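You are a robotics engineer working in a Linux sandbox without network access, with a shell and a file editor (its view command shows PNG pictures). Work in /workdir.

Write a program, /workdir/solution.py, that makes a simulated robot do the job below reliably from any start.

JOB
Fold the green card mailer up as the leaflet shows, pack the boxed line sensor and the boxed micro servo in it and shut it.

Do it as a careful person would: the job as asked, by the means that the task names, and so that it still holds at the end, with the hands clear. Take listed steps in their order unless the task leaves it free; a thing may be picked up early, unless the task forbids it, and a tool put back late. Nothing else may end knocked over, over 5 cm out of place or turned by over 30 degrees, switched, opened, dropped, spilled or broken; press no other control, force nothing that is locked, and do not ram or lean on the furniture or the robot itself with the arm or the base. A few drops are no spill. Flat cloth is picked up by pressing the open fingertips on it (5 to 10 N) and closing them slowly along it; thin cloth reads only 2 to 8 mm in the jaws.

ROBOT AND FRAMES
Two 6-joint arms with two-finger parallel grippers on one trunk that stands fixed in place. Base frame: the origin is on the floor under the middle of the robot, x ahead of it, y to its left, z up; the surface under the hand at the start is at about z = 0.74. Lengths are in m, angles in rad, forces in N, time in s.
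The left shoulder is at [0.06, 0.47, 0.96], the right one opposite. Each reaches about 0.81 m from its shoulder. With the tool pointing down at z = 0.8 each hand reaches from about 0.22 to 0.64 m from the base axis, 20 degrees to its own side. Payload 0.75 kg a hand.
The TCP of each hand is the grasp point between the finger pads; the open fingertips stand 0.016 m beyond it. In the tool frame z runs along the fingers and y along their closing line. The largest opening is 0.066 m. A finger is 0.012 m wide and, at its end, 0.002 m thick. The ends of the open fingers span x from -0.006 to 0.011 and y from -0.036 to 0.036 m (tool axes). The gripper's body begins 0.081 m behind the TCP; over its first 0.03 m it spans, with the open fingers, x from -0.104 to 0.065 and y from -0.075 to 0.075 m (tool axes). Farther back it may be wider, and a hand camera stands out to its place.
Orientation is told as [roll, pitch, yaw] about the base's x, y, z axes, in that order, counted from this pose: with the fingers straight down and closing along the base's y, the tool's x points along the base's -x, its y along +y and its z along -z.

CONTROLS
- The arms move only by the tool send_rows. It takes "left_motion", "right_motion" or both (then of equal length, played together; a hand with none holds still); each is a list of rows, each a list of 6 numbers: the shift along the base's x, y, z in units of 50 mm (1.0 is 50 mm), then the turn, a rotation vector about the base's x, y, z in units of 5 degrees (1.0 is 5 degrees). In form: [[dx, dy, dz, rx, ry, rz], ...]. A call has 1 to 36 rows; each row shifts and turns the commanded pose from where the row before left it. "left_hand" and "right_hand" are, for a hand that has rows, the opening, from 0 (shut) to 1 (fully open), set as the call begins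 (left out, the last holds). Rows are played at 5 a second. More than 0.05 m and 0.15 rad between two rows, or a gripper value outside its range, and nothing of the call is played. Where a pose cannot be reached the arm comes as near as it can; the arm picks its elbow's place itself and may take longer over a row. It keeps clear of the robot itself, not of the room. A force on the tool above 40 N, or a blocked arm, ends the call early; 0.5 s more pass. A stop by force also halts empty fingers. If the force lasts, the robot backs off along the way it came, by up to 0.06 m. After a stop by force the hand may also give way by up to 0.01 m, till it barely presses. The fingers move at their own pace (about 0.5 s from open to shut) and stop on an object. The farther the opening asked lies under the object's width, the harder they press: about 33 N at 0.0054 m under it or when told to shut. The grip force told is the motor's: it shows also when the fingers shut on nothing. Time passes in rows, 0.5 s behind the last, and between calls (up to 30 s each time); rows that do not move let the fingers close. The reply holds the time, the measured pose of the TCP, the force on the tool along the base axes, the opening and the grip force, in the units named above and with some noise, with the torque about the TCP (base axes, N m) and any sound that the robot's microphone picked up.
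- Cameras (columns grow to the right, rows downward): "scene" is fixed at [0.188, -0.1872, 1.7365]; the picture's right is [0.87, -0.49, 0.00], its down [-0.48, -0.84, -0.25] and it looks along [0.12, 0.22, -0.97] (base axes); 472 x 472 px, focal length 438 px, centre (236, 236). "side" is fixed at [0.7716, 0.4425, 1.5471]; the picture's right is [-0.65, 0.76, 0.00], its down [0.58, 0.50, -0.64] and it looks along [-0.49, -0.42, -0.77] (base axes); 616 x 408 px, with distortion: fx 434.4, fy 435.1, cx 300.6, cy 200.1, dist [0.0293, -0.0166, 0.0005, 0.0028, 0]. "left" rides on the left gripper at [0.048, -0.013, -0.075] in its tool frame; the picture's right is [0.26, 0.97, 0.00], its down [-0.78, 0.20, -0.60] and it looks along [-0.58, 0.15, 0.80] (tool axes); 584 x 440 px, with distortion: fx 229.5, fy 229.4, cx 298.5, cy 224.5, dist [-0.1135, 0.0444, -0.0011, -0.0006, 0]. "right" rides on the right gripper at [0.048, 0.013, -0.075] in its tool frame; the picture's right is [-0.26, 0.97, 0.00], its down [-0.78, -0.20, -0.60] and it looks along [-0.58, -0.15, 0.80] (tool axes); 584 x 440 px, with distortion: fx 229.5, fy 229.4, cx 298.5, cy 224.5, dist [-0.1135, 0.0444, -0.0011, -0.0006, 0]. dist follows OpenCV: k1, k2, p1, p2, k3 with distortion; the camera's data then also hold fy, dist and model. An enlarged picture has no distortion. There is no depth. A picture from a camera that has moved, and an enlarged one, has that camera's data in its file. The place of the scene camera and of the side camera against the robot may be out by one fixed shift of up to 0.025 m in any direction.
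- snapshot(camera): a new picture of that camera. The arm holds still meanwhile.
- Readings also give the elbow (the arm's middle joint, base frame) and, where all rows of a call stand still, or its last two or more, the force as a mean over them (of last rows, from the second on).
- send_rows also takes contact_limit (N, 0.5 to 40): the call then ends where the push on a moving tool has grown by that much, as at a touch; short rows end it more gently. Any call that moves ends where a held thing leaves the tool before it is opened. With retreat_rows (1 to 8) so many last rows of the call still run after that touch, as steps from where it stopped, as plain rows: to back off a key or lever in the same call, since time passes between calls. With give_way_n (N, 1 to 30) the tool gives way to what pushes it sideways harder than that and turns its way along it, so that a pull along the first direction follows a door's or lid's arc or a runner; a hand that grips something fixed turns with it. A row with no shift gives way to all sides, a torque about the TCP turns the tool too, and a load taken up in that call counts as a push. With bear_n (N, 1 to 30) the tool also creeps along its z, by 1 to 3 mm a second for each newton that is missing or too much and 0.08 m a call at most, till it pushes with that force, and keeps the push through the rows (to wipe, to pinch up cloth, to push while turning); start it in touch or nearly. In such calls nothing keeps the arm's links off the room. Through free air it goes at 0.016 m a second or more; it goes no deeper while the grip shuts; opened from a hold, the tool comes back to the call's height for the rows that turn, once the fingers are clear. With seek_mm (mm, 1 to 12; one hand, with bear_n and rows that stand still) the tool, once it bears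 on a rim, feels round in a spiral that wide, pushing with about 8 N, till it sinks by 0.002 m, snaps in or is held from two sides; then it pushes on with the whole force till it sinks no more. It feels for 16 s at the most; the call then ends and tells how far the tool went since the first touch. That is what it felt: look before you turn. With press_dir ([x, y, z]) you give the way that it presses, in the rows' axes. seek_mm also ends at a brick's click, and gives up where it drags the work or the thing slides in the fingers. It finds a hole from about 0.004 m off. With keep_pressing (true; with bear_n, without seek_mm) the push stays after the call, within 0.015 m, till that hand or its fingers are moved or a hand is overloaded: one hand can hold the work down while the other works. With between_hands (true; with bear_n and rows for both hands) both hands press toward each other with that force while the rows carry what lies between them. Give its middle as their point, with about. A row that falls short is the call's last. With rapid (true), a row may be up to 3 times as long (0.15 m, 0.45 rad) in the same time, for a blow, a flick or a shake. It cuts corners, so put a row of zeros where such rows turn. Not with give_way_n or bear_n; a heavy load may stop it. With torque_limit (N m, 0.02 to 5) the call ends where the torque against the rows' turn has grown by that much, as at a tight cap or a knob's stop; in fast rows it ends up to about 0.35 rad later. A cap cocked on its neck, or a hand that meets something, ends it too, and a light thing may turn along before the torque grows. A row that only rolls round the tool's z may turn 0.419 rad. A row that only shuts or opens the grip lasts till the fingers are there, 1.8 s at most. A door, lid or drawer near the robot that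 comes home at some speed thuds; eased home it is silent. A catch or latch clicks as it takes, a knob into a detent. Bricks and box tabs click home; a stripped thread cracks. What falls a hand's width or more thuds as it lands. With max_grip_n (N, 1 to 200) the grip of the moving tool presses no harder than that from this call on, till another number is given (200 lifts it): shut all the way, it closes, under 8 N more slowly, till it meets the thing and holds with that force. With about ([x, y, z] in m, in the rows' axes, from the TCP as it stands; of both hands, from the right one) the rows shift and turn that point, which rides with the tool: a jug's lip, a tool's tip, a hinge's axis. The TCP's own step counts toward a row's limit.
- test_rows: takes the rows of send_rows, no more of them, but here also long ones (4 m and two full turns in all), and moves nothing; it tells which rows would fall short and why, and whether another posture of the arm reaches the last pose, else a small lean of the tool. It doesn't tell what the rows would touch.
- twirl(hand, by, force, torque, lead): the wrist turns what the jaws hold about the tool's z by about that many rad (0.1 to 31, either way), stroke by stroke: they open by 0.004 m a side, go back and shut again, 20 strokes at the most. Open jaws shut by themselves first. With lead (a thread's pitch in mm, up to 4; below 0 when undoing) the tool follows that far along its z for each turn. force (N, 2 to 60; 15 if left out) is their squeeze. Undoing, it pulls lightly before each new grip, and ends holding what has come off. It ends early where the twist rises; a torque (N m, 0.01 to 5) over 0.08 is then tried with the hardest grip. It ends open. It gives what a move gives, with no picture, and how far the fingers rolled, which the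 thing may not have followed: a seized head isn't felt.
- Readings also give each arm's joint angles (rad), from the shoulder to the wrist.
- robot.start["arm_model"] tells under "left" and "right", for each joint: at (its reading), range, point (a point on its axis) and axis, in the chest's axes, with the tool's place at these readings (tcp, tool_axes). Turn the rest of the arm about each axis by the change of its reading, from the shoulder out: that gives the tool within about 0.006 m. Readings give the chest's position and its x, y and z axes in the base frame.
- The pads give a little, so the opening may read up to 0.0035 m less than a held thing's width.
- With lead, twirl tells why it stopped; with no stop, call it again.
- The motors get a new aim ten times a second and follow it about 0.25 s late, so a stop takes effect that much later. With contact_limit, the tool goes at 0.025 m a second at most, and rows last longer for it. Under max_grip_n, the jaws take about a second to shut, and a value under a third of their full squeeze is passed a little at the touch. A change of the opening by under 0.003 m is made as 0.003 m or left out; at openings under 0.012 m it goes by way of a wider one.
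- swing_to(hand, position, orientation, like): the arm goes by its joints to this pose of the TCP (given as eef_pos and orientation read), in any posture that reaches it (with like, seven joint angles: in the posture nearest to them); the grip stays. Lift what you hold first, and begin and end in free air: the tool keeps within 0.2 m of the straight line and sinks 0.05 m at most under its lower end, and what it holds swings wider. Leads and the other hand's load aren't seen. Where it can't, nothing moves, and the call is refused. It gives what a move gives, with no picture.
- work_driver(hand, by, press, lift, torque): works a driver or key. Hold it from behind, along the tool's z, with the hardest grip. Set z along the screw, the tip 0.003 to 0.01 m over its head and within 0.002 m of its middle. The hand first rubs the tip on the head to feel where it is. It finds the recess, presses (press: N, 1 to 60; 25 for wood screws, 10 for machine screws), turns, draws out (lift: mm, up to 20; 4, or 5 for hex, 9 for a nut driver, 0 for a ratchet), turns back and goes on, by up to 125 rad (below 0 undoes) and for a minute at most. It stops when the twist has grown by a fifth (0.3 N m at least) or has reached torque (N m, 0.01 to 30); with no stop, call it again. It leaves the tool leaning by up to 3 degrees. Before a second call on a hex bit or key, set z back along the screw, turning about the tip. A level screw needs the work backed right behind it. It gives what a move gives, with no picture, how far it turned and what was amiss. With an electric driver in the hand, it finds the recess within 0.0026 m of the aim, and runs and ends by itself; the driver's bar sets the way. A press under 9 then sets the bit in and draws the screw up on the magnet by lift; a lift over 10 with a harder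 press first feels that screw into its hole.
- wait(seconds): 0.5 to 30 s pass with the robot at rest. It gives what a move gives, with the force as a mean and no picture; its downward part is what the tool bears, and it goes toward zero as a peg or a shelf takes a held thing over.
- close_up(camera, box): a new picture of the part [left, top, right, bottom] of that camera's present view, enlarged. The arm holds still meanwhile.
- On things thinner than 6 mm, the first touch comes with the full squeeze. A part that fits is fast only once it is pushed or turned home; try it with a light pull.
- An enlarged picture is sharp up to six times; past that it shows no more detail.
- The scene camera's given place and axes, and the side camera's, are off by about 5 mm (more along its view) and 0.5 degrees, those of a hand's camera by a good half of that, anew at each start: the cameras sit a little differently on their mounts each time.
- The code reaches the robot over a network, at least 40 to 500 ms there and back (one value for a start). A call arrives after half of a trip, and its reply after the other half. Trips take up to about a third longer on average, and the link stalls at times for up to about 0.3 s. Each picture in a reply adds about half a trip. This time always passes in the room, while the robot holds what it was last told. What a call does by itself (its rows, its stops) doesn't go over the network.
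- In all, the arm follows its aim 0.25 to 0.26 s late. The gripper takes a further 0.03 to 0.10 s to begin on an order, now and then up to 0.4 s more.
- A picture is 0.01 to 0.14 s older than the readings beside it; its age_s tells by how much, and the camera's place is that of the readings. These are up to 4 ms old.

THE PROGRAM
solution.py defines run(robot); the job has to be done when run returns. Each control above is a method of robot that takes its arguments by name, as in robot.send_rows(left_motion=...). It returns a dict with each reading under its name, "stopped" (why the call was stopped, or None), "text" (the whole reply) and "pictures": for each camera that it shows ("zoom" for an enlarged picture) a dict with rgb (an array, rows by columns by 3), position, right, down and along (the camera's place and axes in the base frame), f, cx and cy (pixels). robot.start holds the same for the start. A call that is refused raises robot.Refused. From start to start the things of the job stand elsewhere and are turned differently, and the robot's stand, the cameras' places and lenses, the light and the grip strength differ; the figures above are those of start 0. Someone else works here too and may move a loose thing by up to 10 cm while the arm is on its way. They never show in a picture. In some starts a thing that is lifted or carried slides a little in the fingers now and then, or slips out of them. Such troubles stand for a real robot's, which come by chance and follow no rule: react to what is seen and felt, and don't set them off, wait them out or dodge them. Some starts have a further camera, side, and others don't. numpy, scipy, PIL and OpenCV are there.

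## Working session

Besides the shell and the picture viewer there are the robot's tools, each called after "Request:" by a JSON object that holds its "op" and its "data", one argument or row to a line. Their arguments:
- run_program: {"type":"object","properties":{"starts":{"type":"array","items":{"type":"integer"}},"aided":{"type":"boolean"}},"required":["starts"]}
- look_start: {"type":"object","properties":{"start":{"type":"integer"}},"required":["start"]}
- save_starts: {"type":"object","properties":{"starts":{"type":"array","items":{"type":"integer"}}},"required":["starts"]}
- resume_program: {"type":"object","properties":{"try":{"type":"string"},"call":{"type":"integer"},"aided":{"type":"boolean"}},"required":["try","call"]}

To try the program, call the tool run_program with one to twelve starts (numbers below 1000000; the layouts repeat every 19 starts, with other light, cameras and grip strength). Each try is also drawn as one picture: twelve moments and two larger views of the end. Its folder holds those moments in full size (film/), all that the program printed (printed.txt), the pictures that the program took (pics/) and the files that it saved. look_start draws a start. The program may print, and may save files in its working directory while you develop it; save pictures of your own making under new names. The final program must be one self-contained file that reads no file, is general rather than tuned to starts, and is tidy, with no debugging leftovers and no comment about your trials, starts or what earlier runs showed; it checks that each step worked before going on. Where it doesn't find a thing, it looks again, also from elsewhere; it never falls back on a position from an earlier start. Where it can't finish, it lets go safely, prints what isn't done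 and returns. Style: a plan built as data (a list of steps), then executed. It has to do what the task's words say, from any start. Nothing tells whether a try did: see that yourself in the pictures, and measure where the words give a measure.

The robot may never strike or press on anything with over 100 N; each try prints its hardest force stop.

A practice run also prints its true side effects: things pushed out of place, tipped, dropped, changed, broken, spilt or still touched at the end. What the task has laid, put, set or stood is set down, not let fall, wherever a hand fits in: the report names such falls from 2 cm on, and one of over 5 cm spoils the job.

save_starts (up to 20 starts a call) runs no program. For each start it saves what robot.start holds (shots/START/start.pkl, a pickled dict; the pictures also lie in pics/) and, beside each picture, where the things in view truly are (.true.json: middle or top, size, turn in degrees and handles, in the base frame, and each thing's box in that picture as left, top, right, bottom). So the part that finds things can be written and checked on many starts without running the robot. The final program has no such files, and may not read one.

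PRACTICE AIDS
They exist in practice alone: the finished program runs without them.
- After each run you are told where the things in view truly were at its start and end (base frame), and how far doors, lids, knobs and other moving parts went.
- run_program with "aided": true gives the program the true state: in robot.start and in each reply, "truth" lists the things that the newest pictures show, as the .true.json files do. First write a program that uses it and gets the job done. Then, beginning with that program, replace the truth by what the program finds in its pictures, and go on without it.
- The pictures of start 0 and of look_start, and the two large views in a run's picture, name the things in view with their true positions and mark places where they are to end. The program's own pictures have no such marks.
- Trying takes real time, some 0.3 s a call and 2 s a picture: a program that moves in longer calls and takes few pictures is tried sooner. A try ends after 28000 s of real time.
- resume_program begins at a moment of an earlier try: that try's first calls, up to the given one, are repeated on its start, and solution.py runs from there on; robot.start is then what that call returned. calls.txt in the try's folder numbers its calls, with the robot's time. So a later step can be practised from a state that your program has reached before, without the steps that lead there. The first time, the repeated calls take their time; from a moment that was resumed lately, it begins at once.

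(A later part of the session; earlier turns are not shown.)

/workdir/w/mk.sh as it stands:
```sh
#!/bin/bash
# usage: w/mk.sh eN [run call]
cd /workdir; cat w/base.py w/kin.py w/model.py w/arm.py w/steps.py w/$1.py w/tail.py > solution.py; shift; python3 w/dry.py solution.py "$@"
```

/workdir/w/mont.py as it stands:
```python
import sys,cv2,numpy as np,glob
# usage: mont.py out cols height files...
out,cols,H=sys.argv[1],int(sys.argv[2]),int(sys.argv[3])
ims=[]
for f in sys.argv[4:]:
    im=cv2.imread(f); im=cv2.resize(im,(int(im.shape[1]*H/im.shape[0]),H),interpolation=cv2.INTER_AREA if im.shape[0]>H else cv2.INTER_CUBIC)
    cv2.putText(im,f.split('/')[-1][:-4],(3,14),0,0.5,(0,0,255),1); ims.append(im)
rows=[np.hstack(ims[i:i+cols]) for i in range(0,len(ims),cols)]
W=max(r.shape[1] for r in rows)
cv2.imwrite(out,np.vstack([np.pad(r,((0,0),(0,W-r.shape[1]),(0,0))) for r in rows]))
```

```bash
cd /workdir/f; cat c_vision.py dev.py mk.sh ed.py
```

```text
# ---------------------------------------------------------------------------------------------------- seeing

class Camera(namedtuple('Camera', 'eye axes f centre')):
    """A pinhole camera; the columns of axes are the picture's right, its down and the line of sight."""

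    @classmethod
    def of(cls, picture):
        return cls(np.array(picture['position']) * 1000 - BENCH,
                   np.column_stack([picture['right'], picture['down'], picture['along']]),
                   picture['f'], np.array([picture['cx'], picture['cy']]))

    def depth(self, points):
        return (points - self.eye) @ self.axes[:, 2]

    def range(self):
        """Roughly how far away the bench is in the middle of the picture."""
        return self.eye[2] / max(-self.axes[2, 2], 0.7)

    def across(self, points):
        return (points - self.eye) @ self.axes[:, :2]

    def project(self, points):
        return self.centre + self.f * self.across(points) / np.maximum(self.depth(points), 10)[..., None]

    def from_mailer(self, pose):
        """The same camera in the frame of a mailer at (x, y, yaw)."""
        back = turn(Z, -pose[2])
        return self._replace(eye=back @ (self.eye - (*pose[:2], 0)), axes=back @ self.axes)

    def nudged(self, change, pivot):
        """The camera turned by change[3:] (rad) about a pivot and shifted by change[:3]."""
        turned = rot(change[3:])
        return self._replace(eye=pivot + turned @ (self.eye - pivot) + change[:3], axes=turned @ self.axes)


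class View:
    """A picture sorted into green card, things that are surely not the card, and the rest."""
    SHRINK = 3

    def __init__(self, camera, rgb):
        self.camera = camera
        self.rgb = cv2.GaussianBlur(rgb.astype(np.float32), (0, 0), 0.8)
        red, green, blue = cv2.split(self.rgb)
        card = (green > 1.1 * red + 4) & (green > 1.1 * blue + 3)
        clear = (red > 95) & (red > 0.97 * green)
        vote = card.astype(np.float32) - clear
        self.layers = cv2.merge([(red - green) / (red + green + 30), vote])
        self.votes = cv2.resize(vote, None, fx=1 / self.SHRINK, fy=1 / self.SHRINK, interpolation=cv2.INTER_AREA)

    def cover(self, camera, polygons):
        """A mask, in the size of votes, of what these polygons hide."""
        mask = np.zeros(self.votes.shape, np.uint8)
        for polygon in polygons:
            pixels = (camera.project(polygon) / self.SHRINK - 0.5).clip(-2000, 2000)
            cv2.fillPoly(mask, [np.int32(pixels * 16)], 1, shift=4)
        return mask

    def overlap(self, pose, polygons):
        """The area (mm2) of card less that of other things within the mailer's silhouette."""
        cell = self.SHRINK * self.camera.range() / self.camera.f
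        return float(np.vdot(self.votes, self.cover(self.camera.from_mailer(pose), polygons))) * cell ** 2

    def edges(self, camera, placed, reach, panels=range(len(NAMES))):
        """Look for the rim of the panels within reach (mm) of where it should show."""
        chosen = np.isin(RIM.owner, panels)
        owner, local, along, out, cut = (column[chosen] for column in RIM)
        place = carried(placed, owner, local)
        along, out = (np.einsum('nij,nj->ni', placed[0][owner], way) for way in (along, out))
        face, sight = placed[0][owner][:, :, 2], camera.eye - place
        across = np.cross(along, sight)
        across *= (np.sign((across * out).sum(1)) / np.linalg.norm(across, axis=1))[:, None]
        layer = HALF_CARD * np.sign(np.where(cut, (face * sight).sum(1), (face * across).sum(1)))
        place, local = place + layer[:, None] * face, local + np.outer(layer, Z)
        before = card_on_rays(placed, camera.eye, place)
        before[owner, np.arange(len(owner))] = np.nan
        beyond, within = (np.isfinite(card_on_rays(placed, camera.eye, place + step * across)).any(0) for step in (2, -3))
        shows_cut = cut & ((out * sight).sum(1) > 0.35 * np.linalg.norm(sight, axis=1))
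        shows_cut &= panel_at(local + 5 * RIM.out[chosen]) < 0
        pixel, scale = camera.project(place), camera.f / np.maximum(camera.depth(place), 10)
        usable = ~(before > 3).any(0) & within & (shows_cut | ~beyond) & (camera.depth(place) > 30)
        usable &= ((pixel > 3) & (pixel < np.array(self.rgb.shape[1::-1]) - 3)).all(1)
        if not usable.any():
            return Edges(owner[:0], local[:0], pixel[:0], scale[:0], owner[:0])
        owner, local, place, along, across, pixel, scale = (
            column[usable] for column in (owner, local, place, along, across, pixel, scale))
        normal = (camera.project(place + 0.1 * along) - pixel)[:, ::-1] * (1, -1)
        normal *= (np.sign((normal * (camera.project(place + across) - pixel)).sum(1))
                   / (np.linalg.norm(normal, axis=1) + 1e-9))[:, None]
        shift, verdict = self.steps(pixel, normal, reach * scale + 0.5)
        return Edges(owner, local, normal / scale[:, None], ((pixel * normal).sum(1) + shift) / scale, verdict)

    def steps(self, pixel, normal, reach):
        """Along each normal, the step from green to another colour: its offset, and 1, -1 (none) or 0 (can't tell)."""
        half = int(min(reach.max(), 40)) + 4
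        offsets = np.arange(-half, half + 1)
        line = np.float32(pixel[:, None] + offsets[:, None] * normal[:, None] - 0.5)
        warmth, vote = cv2.split(cv2.remap(self.layers, line, None, cv2.INTER_LINEAR, borderMode=cv2.BORDER_REPLICATE))
        rise = warmth[:, 2:] - warmth[:, :-2]
        distance = np.abs(offsets[3:-3]) / reach[:, None]
        peak = (rise[:, 2:-2] >= rise[:, 1:-3]) & (rise[:, 2:-2] >= rise[:, 3:-1]) & (rise[:, 2:-2] > 0.045)
        merit = np.where(peak & (vote[:, :-6] > 0.5) & (distance <= 1), rise[:, 2:-2] * (1 - distance / 2), 0)
        rows, best = np.arange(len(pixel)), merit.argmax(1) + 2
        a, b, c = (rise[rows, best + k] for k in (-1, 0, 1))
        shift = offsets[best + 1] + (0.5 * (a - c) / np.minimum(a - 2 * b + c, -1e-4)).clip(-1, 1)
        plain = np.abs(vote[:, half - 3:half + 4]).mean(1) > 0.7
        return shift, np.where(merit.max(1) > 0, 1, -plain.astype(int))


class Edges(namedtuple('Edges', 'owner local normal found verdict')):
    """Rim points with the picture lines on which they were found."""

    def misfit(self, camera, placed):
        """How far (mm) the points that were found lie from their lines."""
        off = (camera.project(carried(placed, self.owner, self.local)) * self.normal).sum(1) - self.found
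        return off[self.verdict > 0]


def side_rolled(fold, side):
    return fold[f'{side} outer'] > 75 and fold[f'{side} top'] + fold[f'{side} inner'] > 155


def outlines(fold):
    return np.split(carried(fold_up(fold), CORNER_OWNER, CORNERS), CORNER_SPLITS)


class Tracker:
    """Fits the hinged model of the mailer to a set of views."""
    RANGES = {'front': (-4, 110), 'back': (-4, 110), 'lid': (-12, 100), 'tuck': (-8, 125), 'outer': (-4, 100),
              'top': (-4, 100), 'inner': (-4, 112), 'ear': (-48, 112), 'wing': (-16, 112)}
    EDGE_WORTH = 20

    def __init__(self, views, pose, fold):
        self.views, self.pose, self.fold = views, np.array(pose, float), dict(fold)

    def open_to_view(self, panels):
        """Those of the panels that are not shut in a side wall."""
        hidden = [f'{side} {end} ear' for side in HANDS for end in ('front', 'back') if side_rolled(self.fold, side)]
        return [index for index in panels if NAMES[index] not in hidden]

    def overlap(self, pose, polygons):
        return sum(view.overlap(pose, polygons) for view in self.views)

    def edges(self, fold, reach, panels=range(len(NAMES))):
        placed, panels = fold_up(fold), self.open_to_view(panels)
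        return [view.edges(view.camera.from_mailer(self.pose), placed, reach, panels) for view in self.views]

    def search(self):
        """Try the whole reach of the arms."""
        grid = [(x, y, yaw) for x in range(250, 520, 30) for y in range(-210, 240, 30) for yaw in range(-48, 49, 16)]
        self.pose = max(grid, key=partial(self.overlap, polygons=outlines(self.fold)))
        self.slide(16)

    def slide(self, step=6):
        self.pose = climb(partial(self.overlap, polygons=outlines(self.fold)), self.pose, (step, step, step / 2), 2)

    def scan(self, crease, by_edges, inertia=0.6):
        """Try one crease through its whole range."""
        family = hanging_on(crease)

        def score(angle):
            fold = {**self.fold, crease: angle}
            value = self.overlap(self.pose, outlines(fold)) - inertia * abs(angle - self.fold[crease])
            if by_edges:
                value += self.EDGE_WORTH * sum(edges.verdict.sum() for edges in self.edges(fold, 1.8, family))
            return value

        self.fold[crease] = max([self.fold[crease], *range(*self.RANGES[crease.split()[-1]], 4)], key=score)

    def refine(self, reaches, creases=CREASES):
        spread = np.array([10, 10, 4] + [1.5 if name.endswith('top') else 6 for name in creases])
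        for reach in reaches:
            found = self.edges(self.fold, reach)

            def moved(x):
                return self.pose + x[:3], {**self.fold, **{name: self.fold[name] + d for name, d in zip(creases, x[3:])}}

            def misfit(x):
                pose, fold = moved(x)
                placed = fold_up(fold)
                return np.concatenate([edges.misfit(view.camera.from_mailer(pose), placed)
                                       for view, edges in zip(self.views, found)]) / 1.5

            self.pose, self.fold = moved(least_squares(misfit, spread, [reach / 5] * 2)[0])

    def tally(self):
        """For each panel, at how many rim points an edge shows, and at how many it plainly does not."""
        found = self.edges(self.fold, 1.8)
        owner, verdict = (np.concatenate([getattr(edges, part) for edges in found]) for part in ('owner', 'verdict'))
        return (np.bincount(owner[verdict == sign], minlength=len(NAMES)) for sign in (1, -1))

    def quality(self):
        hits, misses = self.tally()
        return hits.sum() / (hits.sum() + misses.sum() + 10)

    def fit(self, changed=()):
        """Fit pose and creases; those named may have changed by any amount. Returns the share of the rim that fits."""
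        self.slide()
        for _ in range(2):
            for crease in changed:
                self.scan(crease, by_edges=False)
            self.slide(3)
        self.refine((8, 5, 3))
        for again in range(2):
            hits, misses = self.tally()
            doubtful = [name for name, hit, miss in zip(CREASES, hits[1:], misses[1:])
                        if miss > 0.5 * hit + 2 or (name in changed and not again)]
            for crease in doubtful:
                self.scan(crease, True, 0.6 if crease in changed else 4)
            self.refine((4, 2.5) if doubtful else (2.5,))
            if not doubtful:
                break
        return self.quality()


def sight_blank(view, pose, spread):
    """Measure a camera's place against the flat blank: the camera in its frame, a pivot, and the covariance."""
    camera = view.camera.from_mailer(pose)
    pivot = camera.eye + camera.range() * camera.axes[:, 2]
    placed, change = fold_up({}), np.zeros(6)
    for reach in (14, 9, 6, 4, 2.5, 1.5):
        edges = view.edges(camera.nudged(change, pivot), placed, reach)
        if (edges.verdict > 0).sum() < 40:
            return None
        change, covariance = least_squares(lambda x: edges.misfit(camera.nudged(x, pivot), placed) / 0.5, spread,
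                                           (1000, 2 * reach, reach / 2, reach / 2))
    if (edges.verdict < 0).sum() > 0.3 * (edges.verdict > 0).sum():
        return None
    return camera.nudged(change, pivot), pivot, covariance


Part = namedtuple('Part', 'name size colour berth')
SERVO = Part('boxed micro servo', (58, 36, 17), 'blue', 37)
SENSOR = Part('boxed line sensor', (72, 44, 16), 'orange', -33)


def find_part(view, part, centre, span, cell=1.5):
    """The (x, y, yaw) of a boxed part that lies within span of the centre, or None."""
    length, width, height = part.size
    ticks = np.arange(-span - length, span + length, cell)
    x, y = np.meshgrid(centre[0] + ticks, centre[1] + ticks)
    pixels = np.float32(view.camera.project(np.dstack([x, y, np.full_like(x, height / 2 + 1)])) - 0.5)
    red, green, blue = cv2.split(cv2.remap(view.rgb, pixels, None, cv2.INTER_LINEAR) + 8)
    tint, warm = np.log(red / blue), (red > green) & (green > blue) & (red > 100)
    bench = np.where(warm, tint, np.median(tint[warm]) if warm.any() else 0.7)
    bench = cv2.medianBlur(np.uint8((bench * 100).clip(0, 255)), 2 * int(75 / cell) + 1) / 100
    if part.colour == 'blue':
        coloured = np.float32((blue > 1.3 * red) & (blue > 1.15 * green) & (blue > 70))
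    else:
        level = min(np.median(bench), 0.95)
        coloured = np.float32(((tint - bench.clip(0, level + 0.15) - 0.05) / 0.15).clip(0, 1)
                              * (red > 1.15 * green) * (red > 85))
    label = (tint < 0.5 * bench) & (np.minimum(red, blue) > 0.8 * green) & (green > 110)
    label &= cv2.blur(coloured, (int(24 / cell),) * 2) > 0.04
    evidence = np.where(np.maximum(np.maximum(red, green), blue) < 60, 0, np.maximum(coloured, 0.8 * label) - 0.35)
    density = cv2.blur(coloured, (int(width / cell),) * 2) * cv2.dilate(np.float32(label), np.ones((int(24 / cell),) * 2))
    density[np.maximum(abs(x - centre[0]), abs(y - centre[1])) > span] = 0
    if density.max() < 0.08:
        return None
    corners = np.array([(1, 1), (1, -1), (-1, -1), (-1, 1)]) * (length, width) / 2

    def score(pose):
        outline = (corners @ turn(Z, pose[2])[:2, :2].T + pose[:2] - (x[0, 0], y[0, 0])) / cell
        mask = cv2.fillPoly(np.zeros(x.shape, np.uint8), [np.int32(outline * 16)], 1, shift=4)
        return cv2.mean(evidence, mask)[0]

    seed = density.argmax()
    pose = max((climb(score, (x.flat[seed], y.flat[seed], yaw), (8, 8, 12), 3) for yaw in (0, 45, 90, 135)), key=score)
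    return pose if score(pose) > 0.1 else None




# ======== development wrapper (not part of the final program)
import pickle, glob, sys, json, time as _time
SHORT={'front':'F','back':'B','lid':'lid','tuck':'tk'}
for _s in HANDS:
    for _a,_b in(('outer','o'),('top','t'),('inner','i'),('front ear','fe'),('back ear','be'),('wing','w')): SHORT[f'{_s} {_a}']=_s[0].upper()+_b
TRUE={'fold':{},'pose':None,'parts':{}}
def _truth(r):
    for t in r.get('truth',[]):
        n=t['name'].replace('green card mailer','').strip()
        if 'now' in t: TRUE['fold'][n.replace(' wall top',' top').replace(' wall','').replace('lid wing','wing').replace(' flap','')]=t['now']
        elif n=='': TRUE['pose']=np.array([t['centre'][0]*1e3,t['centre'][1]*1e3,(t['yaw']+270)%360-180]); TRUE['tilt']=t['tilt']
        elif 'boxed' in n: TRUE['parts'][n]=np.array([t['centre'][0]*1e3,t['centre'][1]*1e3,t['yaw'],t['centre'][2]*1e3-740])
def _f(v,n=0): return '['+' '.join(f'{x:.{n}f}' for x in np.ravel(v))+']'
def _fold(f): return ' '.join(f'{SHORT[k]}{f[k]:.0f}' for k in CREASES if k in f and abs(f[k])>2.5)
def log(*a):
    with open('log.txt','a') as f: print(*a,file=f)
class Spy:
    def __init__(s,r): s.r=r; s.start=r.start; s.Refused=r.Refused; s.t=r.start['time_s']; _truth(r.start); s.pics=[]; s.text=''
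    def __getattr__(s,n):
        def call(**k):
            r=getattr(s.r,n)(**k); _truth(r); s.t=r.get('time_s',s.t)
            if n=='close_up': s.pics=s.pics[-2:]+[r['pictures']['zoom']['rgb']]
            else: s.text+=' '.join(l for l in r['text'].split('\n') if not l.startswith(('stops so','time_s','left_','right_','left joints','right joints','chest','taken')))[:150]; s.last=r
            return r
        return call
def _wrap(cls,name,after):
    old=getattr(cls,name)
    def new(s,*a,**k):
        try: r=old(s,*a,**k)
        except Exception as e: after(s,a,k,e); raise
        after(s,a,k,r); return r
    setattr(cls,name,new)
def _moved(rig,a,k,r):
    fr=sys._getframe(2)
    while fr.f_code.co_name in('move','approach','new','make_up'): fr=fr.f_back
    o=f'  {rig.robot.t:.0f} {fr.f_code.co_name}:{fr.f_lineno}'
    for h in a[0] if isinstance(a[0],dict) else []:
        arm=rig.arms[h]; tip=arm.pose()[0]; e=tip-tip_pose(h,arm.target())[0]
        if JOB.pose is not None: tip=np.r_[JOB.to_mailer_frame(tip)[:2],tip[2]]
        o+=f" {h[0]}{_f(tip)}e{_f(e)}F{_f(rig.robot.last[h+'_wrist_force'])}g{arm.gap:.0f}"
    if TRUE['pose'] is not None: o+=f" M{_f(TRUE['pose'])}{'/%d'%TRUE['tilt'] if TRUE['tilt'] else ''} "+_fold({k:v for k,v in TRUE['fold'].items() if abs(v-LASTF.get(k,0))>2.5})
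    log(o,rig.robot.text); rig.robot.text=''
LASTF={}
def _surveyed(job,a,k,r):
    sp=job.rig.robot; o=f"{sp.t:.1f} SURVEY {_f(job.pose,1)} q{r if isinstance(r,float) else 0:.2f} {_fold(job.fold)}"
    if TRUE['pose'] is not None:
        o+=f" | dpose{_f(job.pose-TRUE['pose'],1)} "+' '.join(f'{SHORT[k]}:{v:.0f}/{job.fold[k]:.0f}' for k,v in TRUE['fold'].items() if abs(v-job.fold[k])>4)
    log(o); LASTF.update(TRUE['fold'])
    pickle.dump({'views':[(tuple(v.camera),cv2.imencode('.png',p)[1]) for v,p in zip(job.views,sp.pics)],'true':TRUE,'before':BEFORE,'outcomes':a,'pose':job.pose,'fold':job.fold},open(f'survey_{sp.t:06.1f}.pkl','wb'))
    BEFORE.update(pose=job.pose.copy(),fold=dict(job.fold))
    if isinstance(r,Exception) and not HYBRID: return
    if HYBRID and TRUE['pose'] is not None:
        job.fold.update({k:v for k,v in TRUE['fold'].items() if abs(v-job.fold[k])>4})
def _save(job,a,k,r):
    sp=job.rig.robot
    d={k:v for k,v in job.__dict__.items() if k not in('rig','views','parts','packed')}
    pickle.dump({'job':d,'parts':{p.name:v for p,v in job.parts.items()},'packed':[p.name for p in job.packed],'scene':tuple(job.rig.scene),'arms':{h:a.__dict__ for h,a in job.rig.arms.items()},'true':TRUE,'shapes':job.rig.shapes,'lenses':{k:tuple(v) for k,v in job.rig.lenses.items()},'mounts':job.rig.mounts},open(f'state_{sp.t:06.1f}.pkl','wb'))
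    if job.packed: log('   packed',{p.name[6:]:_f(job.to_mailer_frame(job.parts[p])) for p in job.packed})
BEFORE={}
_tl=Job.to_lookout
def _to_lookout(s,*a): TRUE['fold'].clear(); _tl(s,*a)
Job.to_lookout=_to_lookout
_wrap(Rig,'move',_moved); _wrap(Rig,'wait',_moved); _wrap(Job,'survey',_surveyed); _wrap(Job,'check_contents',_save)
_wrap(Job,'calibrate',lambda j,a,k,r:log('CAL',_f(j.pose,1),TRUE['pose'],*[_f(x.errors*([1e3]*6+[1]*3+[1e3]*3)) for x in j.rig.arms.values()],r or ''))
_wrap(Job,'follow',lambda j,a,k,r:log('FOLLOW',_f(j.pose,1),TRUE['pose'],r or ''))
_wrap(Job,'sight_with',lambda j,a,k,r:r or log('   no sight',a))
_wrap(Job,'locate',lambda j,a,k,r:log('LOCATE',a[0].name,r if isinstance(r,Exception) else _f(r),TRUE['parts'].get(a[0].name)))
_Site=Site.__init__
def _site(s,job,hand,attempt):
    _Site(s,job,hand,attempt); st=sys._getframe(1).f_locals.get('step')
    if st:
        log('STEP',st.name,attempt)
        if STOP and STOP in st.name: raise SystemExit
Site.__init__=_site
_print=print
def print(*a,**k):
    _print(*a,**k)
    if not k: log('PRINT',*a)
_run=run; _Job=Job.__init__
def run(robot):
    global JOB
    sp=Spy(robot)
    def init(s,r):
        global JOB
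        JOB=s
        if sp.t<1: return _Job(s,r)
        fs=[f for f in glob.glob(f'/workdir/runs/{RESUME}/state_*.pkl') if abs(float(f[-10:-4])-sp.t)<4]; d=pickle.load(open(fs[0],'rb'))
        s.rig=Rig.__new__(Rig); s.rig.robot=r; s.rig.scene=Camera(*d['scene']); s.rig.shapes=d['shapes']; s.rig.lenses={k:Camera(*v) for k,v in d['lenses'].items()}; s.rig.mounts=d['mounts']; s.rig.clicks=0; s.rig.arms={}
        for h in HANDS: s.rig.arms[h]=Arm.__new__(Arm); s.rig.arms[h].__dict__.update(d['arms'][h])
        s.__dict__.update(d['job']); P={p.name:p for p in(SERVO,SENSOR)}; s.parts={P[k]:v for k,v in d['parts'].items()}; s.packed={P[k] for k in d['packed']}; TRUE.update(d['true']); s.views=[]
        s.calibrate=lambda:None; loc=s.locate; n=[0]
        def locate(p):
            n[0]+=1
            if n[0]>2: return loc(p)
        s.locate=locate; sv=s.survey
        def survey(*a):
            sv(*a)
            if not a: s.check_contents()
        s.survey=survey
    Job.__init__=init
    try: _run(sp)
    except SystemExit: pass
    print('t',sp.t,{k:v for k,v in JOB.tries.items() if v>1})
#!/bin/bash
# f/mk.sh            -> final program;   f/mk.sh dev [HYBRID] [STOP] [RESUME run]
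cd /workdir/f; cat a_base.py b_model.py c_vision.py d_motion.py e_job.py g_moves.py h_plan.py > ../solution.py
if [ "$1" = dev ]; then cat dev.py >> ../solution.py; printf "HYBRID=${2:-0}\nSTOP='$3'\nRESUME='$4'\n" >> ../solution.py; fi
python3 -m py_compile ../solution.py && wc -l ../solution.py
def sub(f,a,b,n=1):
    f='/workdir/f/'+{'a':'a_base','b':'b_model','c':'c_vision','d':'d_motion','e':'e_job','g':'g_moves','h':'h_plan'}.get(f,f)+'.py'
    s=open(f).read(); assert a in s,(f,a); open(f,'w').write(s.replace(a,b) if n==0 else s.replace(a,b,n))
```

```bash
cd /workdir/runs; ls | tail -12; grep -n "STEP\|SURVEY\|PRINT" 046_start2/log.txt | cut -c1-210 | sed -n 18,80p
```

```text
045_start15
045_start2
045_start5
045_start7
046_start0
046_start11
046_start12
046_start15
046_start2
046_start5
046_start7
046_start9
126:347.3 SURVEY [392.2 -0.1 -0.2] q0.93 F93 B81 Lo-3 Li6 Lfe-32 Lbe89 Lw8 Ro-4 Ri8 Rfe-31 Rbe-24 | dpose[-0.8 3.9 0.8] Ri:1/8 Li:0/6
127:STEP turn the left front ear in 0
136:381.0 SURVEY [392.3 -1.4 -0.3] q0.86 F88 B81 Lo-3 Li6 Lfe88 Lbe89 Lw10 Ro-3 Ri7 Rfe-32 Rbe-24 | dpose[-0.7 3.6 0.7] Ri:1/7 Li:0/6
137:STEP turn the right back ear in 0
147:415.6 SURVEY [392.2 -1.3 -0.3] q0.85 F88 B83 Li3 Lfe88 Lbe88 Lw10 Ri5 Rfe-32 Rbe90 | dpose[-0.8 3.7 0.7] 
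148:STEP turn the right front ear in 0
158:451.4 SURVEY [395.0 5.9 -0.7] q0.89 F87 B84 Lfe88 Lbe88 Lw10 Ro-3 Ri6 Rfe88 Rbe90 | dpose[-1.0 3.9 0.3] Ri:1/6
159:STEP raise the left side wall 0
175:486.4 SURVEY [394.0 3.7 -0.7] q0.89 F87 B83 Lo47 Lt19 Li9 Lfe89 Lbe88 Lw10 Ri5 Rfe88 Rbe90 | dpose[-1.0 3.7 0.3] Li:1/9 Lt:26/19 Ri:1/5
176:STEP raise the right side wall 0
192:521.5 SURVEY [392.9 5.9 -0.3] q0.90 F87 B82 Lo46 Lt17 Li11 Lfe89 Lbe88 Lw10 Ro47 Rt12 Ri13 Rfe89 Rbe90 | dpose[-1.1 3.9 0.7] Li:1/11 Ri:3/13 Lt:26/17 Rt:22/12
193:STEP roll the left side wall over 0
216:590.4 SURVEY [393.2 6.8 0.1] q0.93 F87 B90 Lo88 Lt80 Li108 Lfe89 Lbe88 Lw10 Ro44 Rt13 Ri11 Rfe88 Rbe90 | dpose[-0.8 3.8 0.1] Ri:3/11 Rt:22/13 Lt:76/80 Li:104/108
217:STEP roll the right side wall over 0
240:658.5 SURVEY [395.5 10.5 -0.1] q0.93 F87 B89 lid4 Lo89 Lt68 Li119 Lfe89 Lbe88 Lw11 Ro90 Rt70 Ri118 Rfe88 Rbe90 Rw3 | dpose[-0.5 3.5 0.9] Lt:77/68 Rt:76/70 Li:102/119 Ri:103/118
241:STEP click the left wall's tabs home 0
247:671.5 SURVEY [395.9 10.1 -0.2] q0.93 F87 B89 lid3 Lo89 Lt67 Li120 Lfe89 Lbe88 Lw10 Ro90 Rt68 Ri120 Rfe88 Rbe90 Rw3 | dpose[-1.1 4.1 0.8] Lt:83/67 Rt:76/68 Li:96/120 Ri:103/120
248:STEP click the right wall's tabs home 0
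254:684.8 SURVEY [396.1 10.3 -0.1] q0.94 F87 B89 lid4 Lo89 Lt73 Li115 Lfe89 Lbe88 Lw10 Ro90 Rt67 Ri121 Rfe88 Rbe90 Rw3 | dpose[-0.9 3.3 0.9] Lt:83/73 Rt:83/67 Li:96/115 Ri:97/121
255:STEP pack the boxed micro servo 0
270:717.1 SURVEY [395.5 12.7 -0.7] q0.91 F87 B89 lid4 Lo89 Lt72 Li115 Lfe89 Lbe88 Lw10 Ro90 Rt70 Ri117 Rfe88 Rbe90 Rw3 | dpose[-0.5 3.7 0.3] Lt:83/72 Rt:83/70 Li:96/115 Ri:96/117
272:STEP pack the boxed line sensor 0
287:749.8 SURVEY [394.0 8.2 0.1] q0.94 F87 B89 lid3 Lo88 Lt73 Li115 Lfe89 Lbe88 Lw10 Ro90 Rt70 Ri118 Rfe88 Rbe90 | dpose[-1.0 4.2 0.1] Lt:83/73 Rt:83/70 Li:96/115 Ri:96/118
289:STEP turn the left wing in 0
302:788.5 SURVEY [393.8 7.1 0.2] q0.92 F87 B91 lid-3 Lo88 Lt74 Li113 Lfe89 Lbe88 Lw91 Ro90 Rt70 Ri117 Rfe88 Rbe90 | dpose[-1.2 3.1 0.2] Lt:83/74 Rt:83/70 Li:96/113 Ri:96/117
304:STEP turn the right wing in 0
317:827.5 SURVEY [392.7 8.7 0.1] q0.91 F87 B91 lid-3 Lo88 Lt75 Li113 Lfe89 Lbe88 Lw91 Ro90 Rt74 Ri113 Rfe88 Rbe90 Rw93 | dpose[-1.3 3.7 1.1] Lt:83/75 Rt:83/74 Li:96/113 Ri:96/113
319:STEP crease the tuck flap 0
330:859.5 SURVEY [397.0 12.8 -2.8] q0.89 F87 B91 lid-4 tk39 Lo89 Lt75 Li114 Lfe89 Lbe88 Lw91 Ro90 Rt82 Ri92 Rfe88 Rbe90 Rw92 | dpose[-1.0 3.8 0.2] Lt:83/75 Rt:94/82 Li:96/114 Ri:86/92
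332:STEP shut the lid 0
346:906.2 SURVEY [411.3 -18.8 -11.1] q0.95 F87 B90 lid85 tk86 Lo89 Lt74 Li115 Lfe89 Lbe88 Lw86 Ro90 Rt92 Ri86 Rfe88 Rbe90 Rw87 | dpose[-0.7 3.2 -0.1] Rw:92/87 Lt:83/74 Lw:92/86 Li:96/115
348:PRINT The mailer is folded, packed and shut.
349:PRINT t 906.2 {'set the boxed line sensor aside': 2, 'square the mailer up': 2}
```

```bash
cd /workdir/runs; for s in 2 0; do echo == $s; awk '/STEP roll the left/{c++} c==1' 046_start$s/log.txt | head -24 | cut -c1-220; done
```

```text
== 2
STEP roll the left side wall over 0
  528 roll_side:1189 l[-4 206 120]e[-3 1 -3]F[0 -0 2]g48 r[-15 -30 95]e[-1 3 -0]F[-2 -4 1]g0 M[394 2 -1] F86 B82 
  530 roll_side:1190 l[-4 204 79]e[-3 -0 -2]F[1 -0 1]g48 r[1 -32 18]e[1 1 4]F[-2 -4 1]g0 M[394 2 -1] F86 B82 
  532 roll_side:1191 r[1 -31 5]e[1 2 0]F[3 5 13]g0 M[394 2 -1] F86 B82 
  534 roll_side:1192 l[-2 102 81]e[-0 2 -3]F[-2 4 1]g48 M[394 2 -1] F86 B82 Lo89 Lt32 
  536 roll_side:1194 l[0 80 65]e[3 4 -1]F[-2 5 3]g47 M[394 2 -1] F86 B82 Lo90 Lt76 Li10 
  539 roll_side:1195 r[-14 -96 139]e[1 4 -1]F[2 4 -1]g0 M[393 1 -1] F86 B83 Lo90 Lt76 Li10 
  551 roll_side:1196 r[106 -185 121]e[1 0 -4]F[-4 -1 1]g0 M[393 -1 -1] F86 B83 Lo90 Lt77 Li8 
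  553 roll_side:1197 r[108 -75 83]e[1 3 -2]F[-5 -3 1]g0 M[393 -1 -1] F86 B83 Lo90 Lt77 Li8 
  555 roll_side:1198 r[64 -78 83]e[2 -0 -2]F[5 2 -3]g0 M[393 -1 -1] F86 B83 Lo90 Lt77 Li8 
  556 roll_side:1199 l[-1 76 48]e[2 0 3]F[-2 4 4]g48 M[392 -1 -1] F86 B83 Lo90 Lt99 Li18 
  558 roll_side:1200 l[-3 77 30]e[-0 -0 2]F[-3 4 3]g38 M[392 5 -1] F86 B83 Lo90 Lt99 Li40 
  559 roll_side:1201 l[-3 81 13]e[0 -2 3]F[-0 -0 9]g26 M[392 4 -1] F86 B83 Lo89 Lt97 Li64 
  561 roll_side:1203 l[-3 86 13]e[-0 -2 4]F[1 -4 1]g8 M[392 0 -1] F86 B83 Lo90 Lt70 Li110 Ro44 
  563 roll_side:1207 r[106 -184 124]e[1 1 -1]F[6 2 -2]g0 M[392 0 -1] F86 B91 Lo90 Lt71 Li109 Ro44 
  575 roll_side:1208 r[-13 -47 112]e[1 -2 2]F[-2 -4 -0]g0 M[393 1 0] F86 B91 Lo90 Lt71 Li109 Ro44 
  577 roll_side:1209 r[-2 -43 15]e[-2 -3 1]F[-3 -3 2]g0 M[393 2 0] F86 B91 Lo90 Lt71 Li109 Ro44 
  578 roll_side:1210 r[-0 -43 5]e[-0 -3 0]F[-3 -2 15]g0 M[394 2 0] F86 B91 Lo90 Lt71 Li109 Ro44 
  580 roll_side:1211 l[-3 90 12]e[-0 0 -0]F[3 -3 -2]g29 M[394 2 0] F86 B91 Lo90 Lt75 Li104 Ro44 
  581 roll_side:1212 l[-3 106 20]e[0 2 -0]F[2 -4 -2]g66 M[394 2 0] F86 B91 Lo90 Lt75 Li104 Ro44 
  584 roll_side:1213 l[-19 169 149]e[1 -1 -1]F[2 -3 0]g66 M[394 2 0] F86 B91 Lo90 Lt76 Li104 Ro44 
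  587 roll_side:1214 r[-24 -110 162]e[1 0 2]F[3 4 -0]g0 M[394 3 0] F86 B91 Lo90 Lt76 Li104 Ro44 
  590 to_lookout:751 l[-58 301 213]e[1 -2 3]F[3 -3 -0]g66 r[-55 -314 212]e[2 3 2]F[3 2 -0]g66 M[394 3 0] Lo90 Lt76 Li104 Ro44 
590.4 SURVEY [393.2 6.8 0.1] q0.93 F87 B90 Lo88 Lt80 Li108 Lfe89 Lbe88 Lw10 Ro44 Rt13 Ri11 Rfe88 Rbe90 | dpose[-0.8 3.8 0.1] Ri:3/11 Rt:22/13 Lt:76/80 Li:104/108
== 0
STEP roll the left side wall over 0
  552 roll_side:1189 l[-1 204 122]e[1 -1 -1]F[0 -1 2]g48 r[-18 -33 95]e[-4 0 -0]F[-2 -4 1]g0 M[393 12 0] F86 B84 
  554 roll_side:1190 l[-2 204 79]e[-1 -1 -1]F[1 -1 1]g48 r[-1 -32 14]e[-1 1 -0]F[-2 -2 1]g0 M[393 12 0] F86 B84 
  556 roll_side:1191 r[0 -32 6]e[0 1 1]F[1 4 14]g0 M[393 12 0] F86 B84 
  558 roll_side:1192 l[-2 100 82]e[-0 -0 -2]F[-3 4 1]g48 M[393 12 0] F86 B84 Lo90 Lt33 
  560 roll_side:1194 l[0 76 65]e[3 -0 0]F[-2 4 3]g48 M[393 12 0] F86 B84 Lo91 Lt73 Li13 
  563 roll_side:1195 r[-12 -100 140]e[3 0 0]F[3 2 -1]g0 M[393 11 0] F86 B84 Lo90 Lt73 Li12 
  575 roll_side:1196 r[103 -187 123]e[-2 -2 -2]F[-4 -2 -0]g0 M[393 9 0] F86 B84 Lo90 Lt74 Li11 
  576 roll_side:1197 r[107 -77 86]e[-1 1 1]F[-6 -3 1]g0 M[393 9 0] F86 B84 Lo90 Lt74 Li11 
  579 roll_side:1198 r[65 -80 83]e[3 -2 -2]F[6 2 -2]g0 M[392 9 -1] F86 B84 Lo90 Lt75 Li10 
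  580 roll_side:1199 l[-1 74 47]e[2 -2 2]F[-2 3 3]g48 M[392 9 -1] F86 B84 Lo90 Lt98 Li16 
  582 roll_side:1200 l[-1 73 31]e[2 -4 3]F[-2 2 3]g39 M[392 9 -1] F86 B84 Lo90 Lt98 Li39 
  584 roll_side:1201 l[-2 79 16]e[1 -4 6]F[-2 2 11]g26 M[390 9 -2] F86 B90 Lo90 Lt98 Li61 
  586 roll_side:1203 l[-1 83 15]e[2 -5 6]F[1 -3 3]g8 M[391 5 -2] F86 B90 Lo90 Lt71 Li110 Lbe90 Ro44 
  588 roll_side:1207 r[110 -186 124]e[5 -1 -1]F[6 1 -1]g0 M[391 5 -2] F86 B90 Lo90 Lt71 Li109 Lbe90 Ro44 
  600 roll_side:1208 r[-14 -46 110]e[0 -1 0]F[-3 -3 0]g0 M[392 5 -2]/1 F86 B90 Lo90 Lt71 Li109 Lbe90 Ro44 
  601 roll_side:1209 r[3 -42 13]e[3 -2 -1]F[-3 -2 1]g0 M[392 6 -1]/1 F86 B90 Lo90 Lt71 Li109 Lbe90 Ro44 
  603 roll_side:1210 r[4 -41 6]e[4 -1 1]F[-0 -1 14]g0 M[392 6 -1] F86 B90 Lo90 Lt70 Li110 Lbe90 Ro44 
  604 roll_side:1211 l[-1 86 15]e[2 -4 3]F[1 -2 -1]g29 M[392 6 -1] F86 B90 Lo90 Lt69 Li109 Lbe90 Ro44 
  606 roll_side:1212 l[-1 104 20]e[2 0 0]F[3 -5 -2]g66 M[392 6 -1] F86 B90 Lo90 Lt69 Li109 Lbe90 Ro44 
  608 roll_side:1213 l[-18 167 150]e[2 -3 -0]F[4 -2 -2]g66 M[392 6 -1] F86 B90 Lo90 Lt69 Li109 Lbe90 Ro44 
  611 roll_side:1214 r[-21 -108 159]e[4 2 -1]F[2 4 -1]g0 M[392 6 -1] F86 B90 Lo90 Lt69 Li109 Lbe90 Ro44 
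  615 to_lookout:751 l[-63 301 210]e[2 -2 0]F[3 -2 -0]g66 r[-50 -316 212]e[4 1 2]F[3 2 2]g66 M[392 6 -1] Lo90 Lt69 Li109 Lbe90 Ro44 
615.0 SURVEY [394.6 -0.5 -2.2] q0.84 F87 B89 Lo89 Lt71 Li114 Lfe91 Lbe92 Lw8 Ro44 Rt13 Ri13 Rfe91 Rbe91 | dpose[2.6 -6.5 -1.2] Ri:3/13 Rt:22/13 Li:109/114
```

```bash
cd /workdir/runs; for s in 2 11; do echo == $s; awk '/STEP raise the left/{c++} c==1' 046_start$s/log.txt | sed -n 4,14p | sed 's/ r\[[^M]*M/ M/' | cut -c1-170; done; echo; awk '/STEP crease the tuck/{c++} c==1' 046_start2/log.txt | cut -c1-230
```

```text
== 2
  460 raise_side:1161 l[1 188 16]e[1 0 1]F[1 -0 3]g66 M[396 2 -1] F86 B82 
  462 raise_side:1162 l[-1 188 9]e[-1 1 1]F[-3 3 13]g66 M[395 1 -1] F86 B82 
  464 raise_side:1163 l[-1 181 9]e[-1 -3 1]F[-2 12 11]g66 M[395 1 -1] F86 B82 
  466 raise_side:1164 l[-2 180 20]e[-2 -3 -3]F[2 8 -2]g66 M[395 1 -1] F86 B82 Lo3 Lt3 
  468 raise_side:1165 l[-1 189 9]e[-1 2 1]F[-4 4 12]g66 M[395 1 -1] F86 B82 
  470 raise_side:1166 l[0 188 9]e[1 6 1]F[-4 10 12]g66 M[395 1 -1] F86 B82 
  472 raise_side:1167 l[-2 157 74]e[-2 -1 -2]F[-0 4 -2]g66 M[395 0 -1] F86 B82 Lo21 Lt14 Li13 
  474 raise_side:1168 l[-6 67 101]e[-4 -5 -1]F[1 0 2]g50 M[395 0 -1] F86 B82 Lo86 Lt9 Li5 
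  476 raise_side:1170 l[-9 55 94]e[-7 -5 -4]F[-2 8 3]g50 M[395 0 -1] F86 B82 Lo91 Lt22 Li11 Lfe93 
  477 raise_side:1171 l[-9 45 84]e[-7 -2 -4]F[-4 5 4]g50 M[395 0 -1] F86 B82 Lo91 Lt56 Li11 Lfe93 
  480 raise_side:1172 l[-1 188 131]e[-0 0 -2]F[3 -2 -1]g50 M[395 0 -1] F86 B82 Lo91 Lt26 
== 11
  436 raise_side:1161 l[0 187 15]e[0 -0 0]F[0 1 1]g66 M[394 9 0] F87 B85 
  439 raise_side:1162 l[-1 188 9]e[-1 1 1]F[-3 1 14]g66 M[394 8 0] F87 B85 
  440 raise_side:1163 l[-0 188 10]e[-0 3 1]F[-3 11 5]g66 M[393 8 0] F87 B85 
  443 raise_side:1164 l[-2 183 20]e[-2 -0 -3]F[0 9 -1]g66 M[393 8 0] F87 B85 Lo3 
  445 raise_side:1165 l[-2 190 10]e[-2 2 2]F[-7 6 13]g66 M[393 8 0] F87 B85 
  446 raise_side:1166 l[-1 190 9]e[-1 7 1]F[-8 13 13]g66 M[393 8 0] F87 B85 
  449 raise_side:1167 l[-3 160 74]e[-3 1 -2]F[-1 3 -2]g66 M[393 7 0] F87 B85 Lo18 Lt18 Li14 
  451 raise_side:1168 l[-4 69 103]e[-2 -3 2]F[0 1 2]g50 M[393 7 0] F87 B85 Lo50 Lt69 Li15 
  453 raise_side:1170 l[-13 50 97]e[-11 -10 -1]F[-3 4 1]g50 M[393 7 0] F87 B85 Lo54 Lt83 Li13 
  454 raise_side:1171 l[-10 44 84]e[-8 -3 -4]F[-2 5 2]g50 M[393 7 0] F87 B85 Lo44 Lt90 Li10 
  457 raise_side:1172 l[0 187 133]e[1 -1 -0]F[3 -3 -1]g50 M[393 7 0] F87 B85 Lo44 Lt46 Li3 

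STEP crease the tuck flap 0
  833 crease_tuck:1339 l[60 9 258]e[-1 -1 -1]F[-5 5 -2]g60 r[1 -127 100]e[1 -2 -0]F[-3 -1 2]g10 M[394 5 -1] F86 B89 
  834 hold_ledge:1327 l[60 -3 236]e[-0 -3 4]F[0 -1 1]g60 r[-1 -102 74]e[-1 -3 2]F[-3 -2 2]g10 M[394 5 -1] F86 B89 
  837 hold_ledge:1328 r[2 -90 58]e[2 1 -2]F[-4 -5 19]g12 M[394 6 -1] F86 B89 Rt94 Ri86 
  839 crease_tuck:1341 l[75 2 177]e[1 2 2]F[-1 0 2]g60 M[394 6 -1] F86 B89 Rt94 Ri86 
  843 crease_tuck:1342 l[63 -6 174]e[-4 -6 1]F[-1 -0 -1]g8 M[398 6 -2]/2 F86 B89 tk31 Rt95 Ri86 stopped in row 7 (left hand): the held thing left the tool; the commanded pose is now the measured one
  847 crease_tuck:1343 l[61 -6 172]e[-1 -6 6]F[-2 2 2]g7 M[400 9 -3]/2 F86 B89 tk80 Rt95 Ri86 stopped in row 6 (left hand): the held thing left the tool; the commanded pose is now the measured one
  850 crease_tuck:1344 l[68 -2 176]e[0 -2 2]F[-3 6 -2]g7 M[400 9 -3]/1 F86 B89 lid-3 tk37 Rt95 Ri86 
  851 crease_tuck:1345 l[38 -4 229]e[1 -4 6]F[2 -6 0]g24 M[400 9 -3]/1 F86 B89 tk37 Rt95 Ri86 
  856 crease_tuck:1346 l[-15 147 246]e[5 -3 6]F[3 -3 -0]g24 r[5 -127 110]e[5 3 -0]F[3 1 -3]g10 M[398 9 -3] F86 B89 tk37 Rt94 Ri86 stopped in row 8 (right hand): the held thing left the tool; the commanded pose is now the measured 
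  860 to_lookout:751 l[-54 298 217]e[3 -4 7]F[2 -2 -0]g66 r[-56 -316 211]e[2 3 1]F[4 2 -0]g66 M[398 9 -3] Rt94 Ri86 
859.5 SURVEY [397.0 12.8 -2.8] q0.89 F87 B91 lid-4 tk39 Lo89 Lt75 Li114 Lfe89 Lbe88 Lw91 Ro90 Rt82 Ri92 Rfe88 Rbe90 Rw92 | dpose[-1.0 3.8 0.2] Lt:83/75 Rt:94/82 Li:96/114 Ri:86/92
   packed {'line sensor': '[14 -36 -3]', 'micro servo': '[13 41 -0]'}
STEP shut the lid 0
  865 shut_lid:1371 l[47 9 259]e[2 -1 4]F[-4 5 -1]g62 r[4 -123 99]e[4 2 -1]F[-3 -2 1]g9 M[398 9 -3] F86 B89 tk37 
  867 hold_ledge:1327 l[95 0 228]e[3 -0 4]F[-7 5 -1]g62 r[2 -97 71]e[2 2 -1]F[-2 -2 2]g9 M[398 9 -3] F86 B89 tk37 
  870 hold_ledge:1328 r[2 -90 53]e[2 1 -7]F[-0 -1 14]g15 M[399 9 -4]/1 F86 B89 tk37 
  873 shut_lid:1373 l[51 -1 167]e[2 -1 10]F[-1 2 8]g62 M[400 9 -4]/1 F86 B89 lid11 tk88 
  875 shut_lid:1374 l[39 -0 159]e[4 -0 12]F[3 -1 7]g40 M[400 9 -4] F86 B89 lid12 tk105 
  878 shut_lid:1375 l[-29 -5 76]e[-7 -4 1]F[-2 -1 4]g40 M[400 9 -4] F86 B89 lid72 tk104 Rw96 
  879 shut_lid:1377 l[-28 -5 71]e[-6 -5 4]F[-5 3 8]g40 M[400 9 -5] F87 B89 lid76 tk105 Rw98 
  881 shut_lid:1378 l[-38 1 77]e[0 1 -0]F[0 1 0]g40 M[400 9 -5] F87 B89 lid80 tk96 Rw99 
  883 shut_lid:1379 l[-43 -1 68]e[4 -1 4]F[2 -2 6]g40 M[400 9 -5] F87 B89 lid89 tk89 Rw114 
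  895 shut_lid:1380 M[400 9 -5] F87 B89 lid90 tk89 Rw114 
  898 shut_lid:1381 l[-49 38 132]e[1 -2 2]F[3 -2 -1]g39 M[400 9 -5] F87 B89 lid90 tk89 Rw116 
  902 shut_lid:1382 r[3 -129 110]e[3 1 0]F[4 2 -2]g9 M[412 -22 -11] F87 B89 lid88 tk91 stopped in row 9 (right hand): the held thing left the tool; the commanded pose is now the measured one
  906 to_lookout:751 l[-75 290 210]e[1 -3 0]F[3 -2 0]g66 r[-43 -323 213]e[3 2 3]F[2 3 -0]g66 M[412 -22 -11]  
906.2 SURVEY [411.3 -18.8 -11.1] q0.95 F87 B90 lid85 tk86 Lo89 Lt74 Li115 Lfe89 Lbe88 Lw86 Ro90 Rt92 Ri86 Rfe88 Rbe90 Rw87 | dpose[-0.7 3.2 -0.1] Rw:92/87 Lt:83/74 Lw:92/86 Li:96/115
   packed {'line sensor': '[-1 -6 5]', 'micro servo': '[-14 71 8]'}
PRINT The mailer is folded, packed and shut.
PRINT t 906.2 {'set the boxed line sensor aside': 2, 'square the mailer up': 2}
```

```bash
cd /workdir/runs; sed -n 1,200p 046_start12/log.txt | grep -n "LOCATE\|pick_up\|STEP\|PRINT\|put_down\|set_aside" | head -30 | cut -c1-200; ls 046_start12/pics | sed -n 25,50p
```

```text
14:LOCATE boxed line sensor [410 -255 96] [ 408. -254.  -80.    8.]
16:LOCATE boxed micro servo [394 400 84] [392. 397. -97.   8.]
19:STEP set the boxed line sensor aside 0
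21:LOCATE boxed line sensor [412 -255 96] [ 408. -254.  -80.    8.]
22:  67 pick_up:1242 r[-152 -435 94]e[-3 -3 4]F[-3 -2 -0]g66 M[307 132 32]  
23:  70 pick_up:1242 r[-74 -446 94]e[-3 -1 4]F[-4 -1 0]g66 M[307 132 32]  
24:  74 pick_up:1242 r[-150 -434 96]e[-1 -1 6]F[3 1 -2]g66 M[307 132 32]  
25:  77 pick_up:1249 r[-118 -404 34]e[-3 -3 4]F[0 1 1]g66 M[307 132 32]  
26:  78 pick_up:1250 r[-114 -404 11]e[1 -0 5]F[-1 0 6]g66 M[307 132 32]  
27:  85 pick_up:1251 r[-113 -409 10]e[4 -4 4]F[0 -1 7]g23 M[307 132 32]  
28:PRINT Setback while trying to set the boxed line sensor aside: the boxed line sensor is not between the fingers
33:STEP set the boxed line sensor aside 1
35:LOCATE boxed line sensor [404 -249 -70] [ 398. -249.  -69.    8.]
36:  101 pick_up:1242 r[-139 -429 90]e[-2 -0 0]F[-3 -2 0]g66 M[307 132 32]  
37:  103 pick_up:1249 r[-128 -364 31]e[-1 -0 1]F[-2 -3 0]g66 M[307 132 32]  
38:  104 pick_up:1250 r[-125 -365 8]e[2 1 2]F[0 0 1]g66 M[307 132 32]  
39:  107 pick_up:1251 r[-126 -365 8]e[1 0 2]F[-1 -2 2]g42 M[307 132 32]  
40:  109 set_aside:1267 r[-195 -474 18]e[1 2 3]F[3 1 -2]g42 M[307 132 32]  
41:  110 put_down:1258 r[-197 -474 8]e[0 1 3]F[-1 -0 6]g42 M[307 132 32]  
42:  112 put_down:1259 r[-199 -474 8]e[-2 -0 2]F[-1 -0 -1]g54 M[307 132 32]  
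43:  113 put_down:1260 r[-197 -473 43]e[-1 1 1]F[-0 -1 -2]g54 M[307 132 32]  
45:LOCATE boxed line sensor [404 -381 110] [ 398. -379.  -70.    8.]
57:STEP raise a wing 0
67:STEP crease the front and back walls 0
86:STEP stand the back wall up 0
107:STEP stand the front wall up 0
118:STEP turn the left back ear in 0
128:STEP turn the left front ear in 0
138:STEP turn the right back ear in 0
148:STEP turn the right front ear in 0
016_zoom.json
016_zoom.png
017_zoom.json
017_zoom.png
020_zoom.json
020_zoom.png
021_zoom.json
021_zoom.png
023_zoom.json
023_zoom.png
024_zoom.json
024_zoom.png
027_zoom.json
027_zoom.png
028_zoom.json
028_zoom.png
032_zoom.json
032_zoom.png
033_zoom.json
033_zoom.png
036_zoom.json
036_zoom.png
037_zoom.json
037_zoom.png
039_zoom.json
039_zoom.png
```

```bash
cd /workdir/runs/046_start12; ls pics/*.png | sed -n 27,40p; grep -n "close_up" calls.txt | sed -n 26,36p | cut -c1-120
```

```text
pics/042_zoom.png
pics/044_zoom.png
pics/047_zoom.png
pics/049_zoom.png
pics/050_zoom.png
pics/051_zoom.png
pics/054_zoom.png
pics/056_zoom.png
pics/059_zoom.png
pics/061_zoom.png
pics/071_zoom.png
pics/072_zoom.png
pics/073_zoom.png
pics/075_zoom.png
41:41 58.5 s close_up
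42:42 58.7 s close_up
43:43 58.9 s close_up
45:45 63.0 s close_up
47:47 67.1 s close_up
49:49 70.4 s close_up
51:51 73.7 s close_up
58:58 92.2 s close_up
59:59 92.4 s close_up
60:60 92.6 s close_up
62:62 96.7 s close_up
```

```bash
cd /workdir/runs/046_start12; grep -n "close_up" calls.txt | sed -n 22,33p | cut -c1-120; python3 /workdir/w/mont.py /tmp/m.png 2 380 pics/044_zoom.png pics/047_zoom.png pics/049_zoom.png pics/050_zoom.png
```

```text
34:34 46.1 s close_up
35:35 46.8 s close_up
37:37 50.7 s close_up
39:39 54.6 s close_up
41:41 58.5 s close_up
42:42 58.7 s close_up
43:43 58.9 s close_up
45:45 63.0 s close_up
47:47 67.1 s close_up
49:49 70.4 s close_up
51:51 73.7 s close_up
58:58 92.2 s close_up
```

View /tmp/m.png

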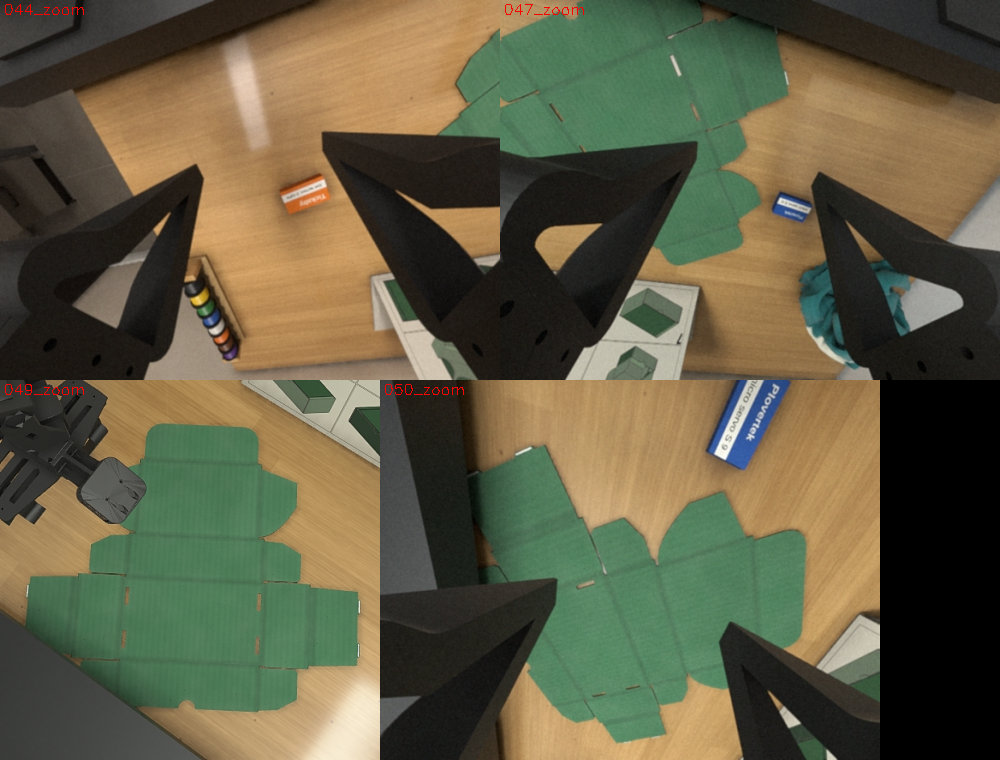

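```bash
cd /workdir/runs/046_start12; python3 /workdir/w/mont.py /tmp/m.png 2 330 pics/054_zoom.png pics/056_zoom.png pics/059_zoom.png pics/061_zoom.png
```

```text
(no output)
```

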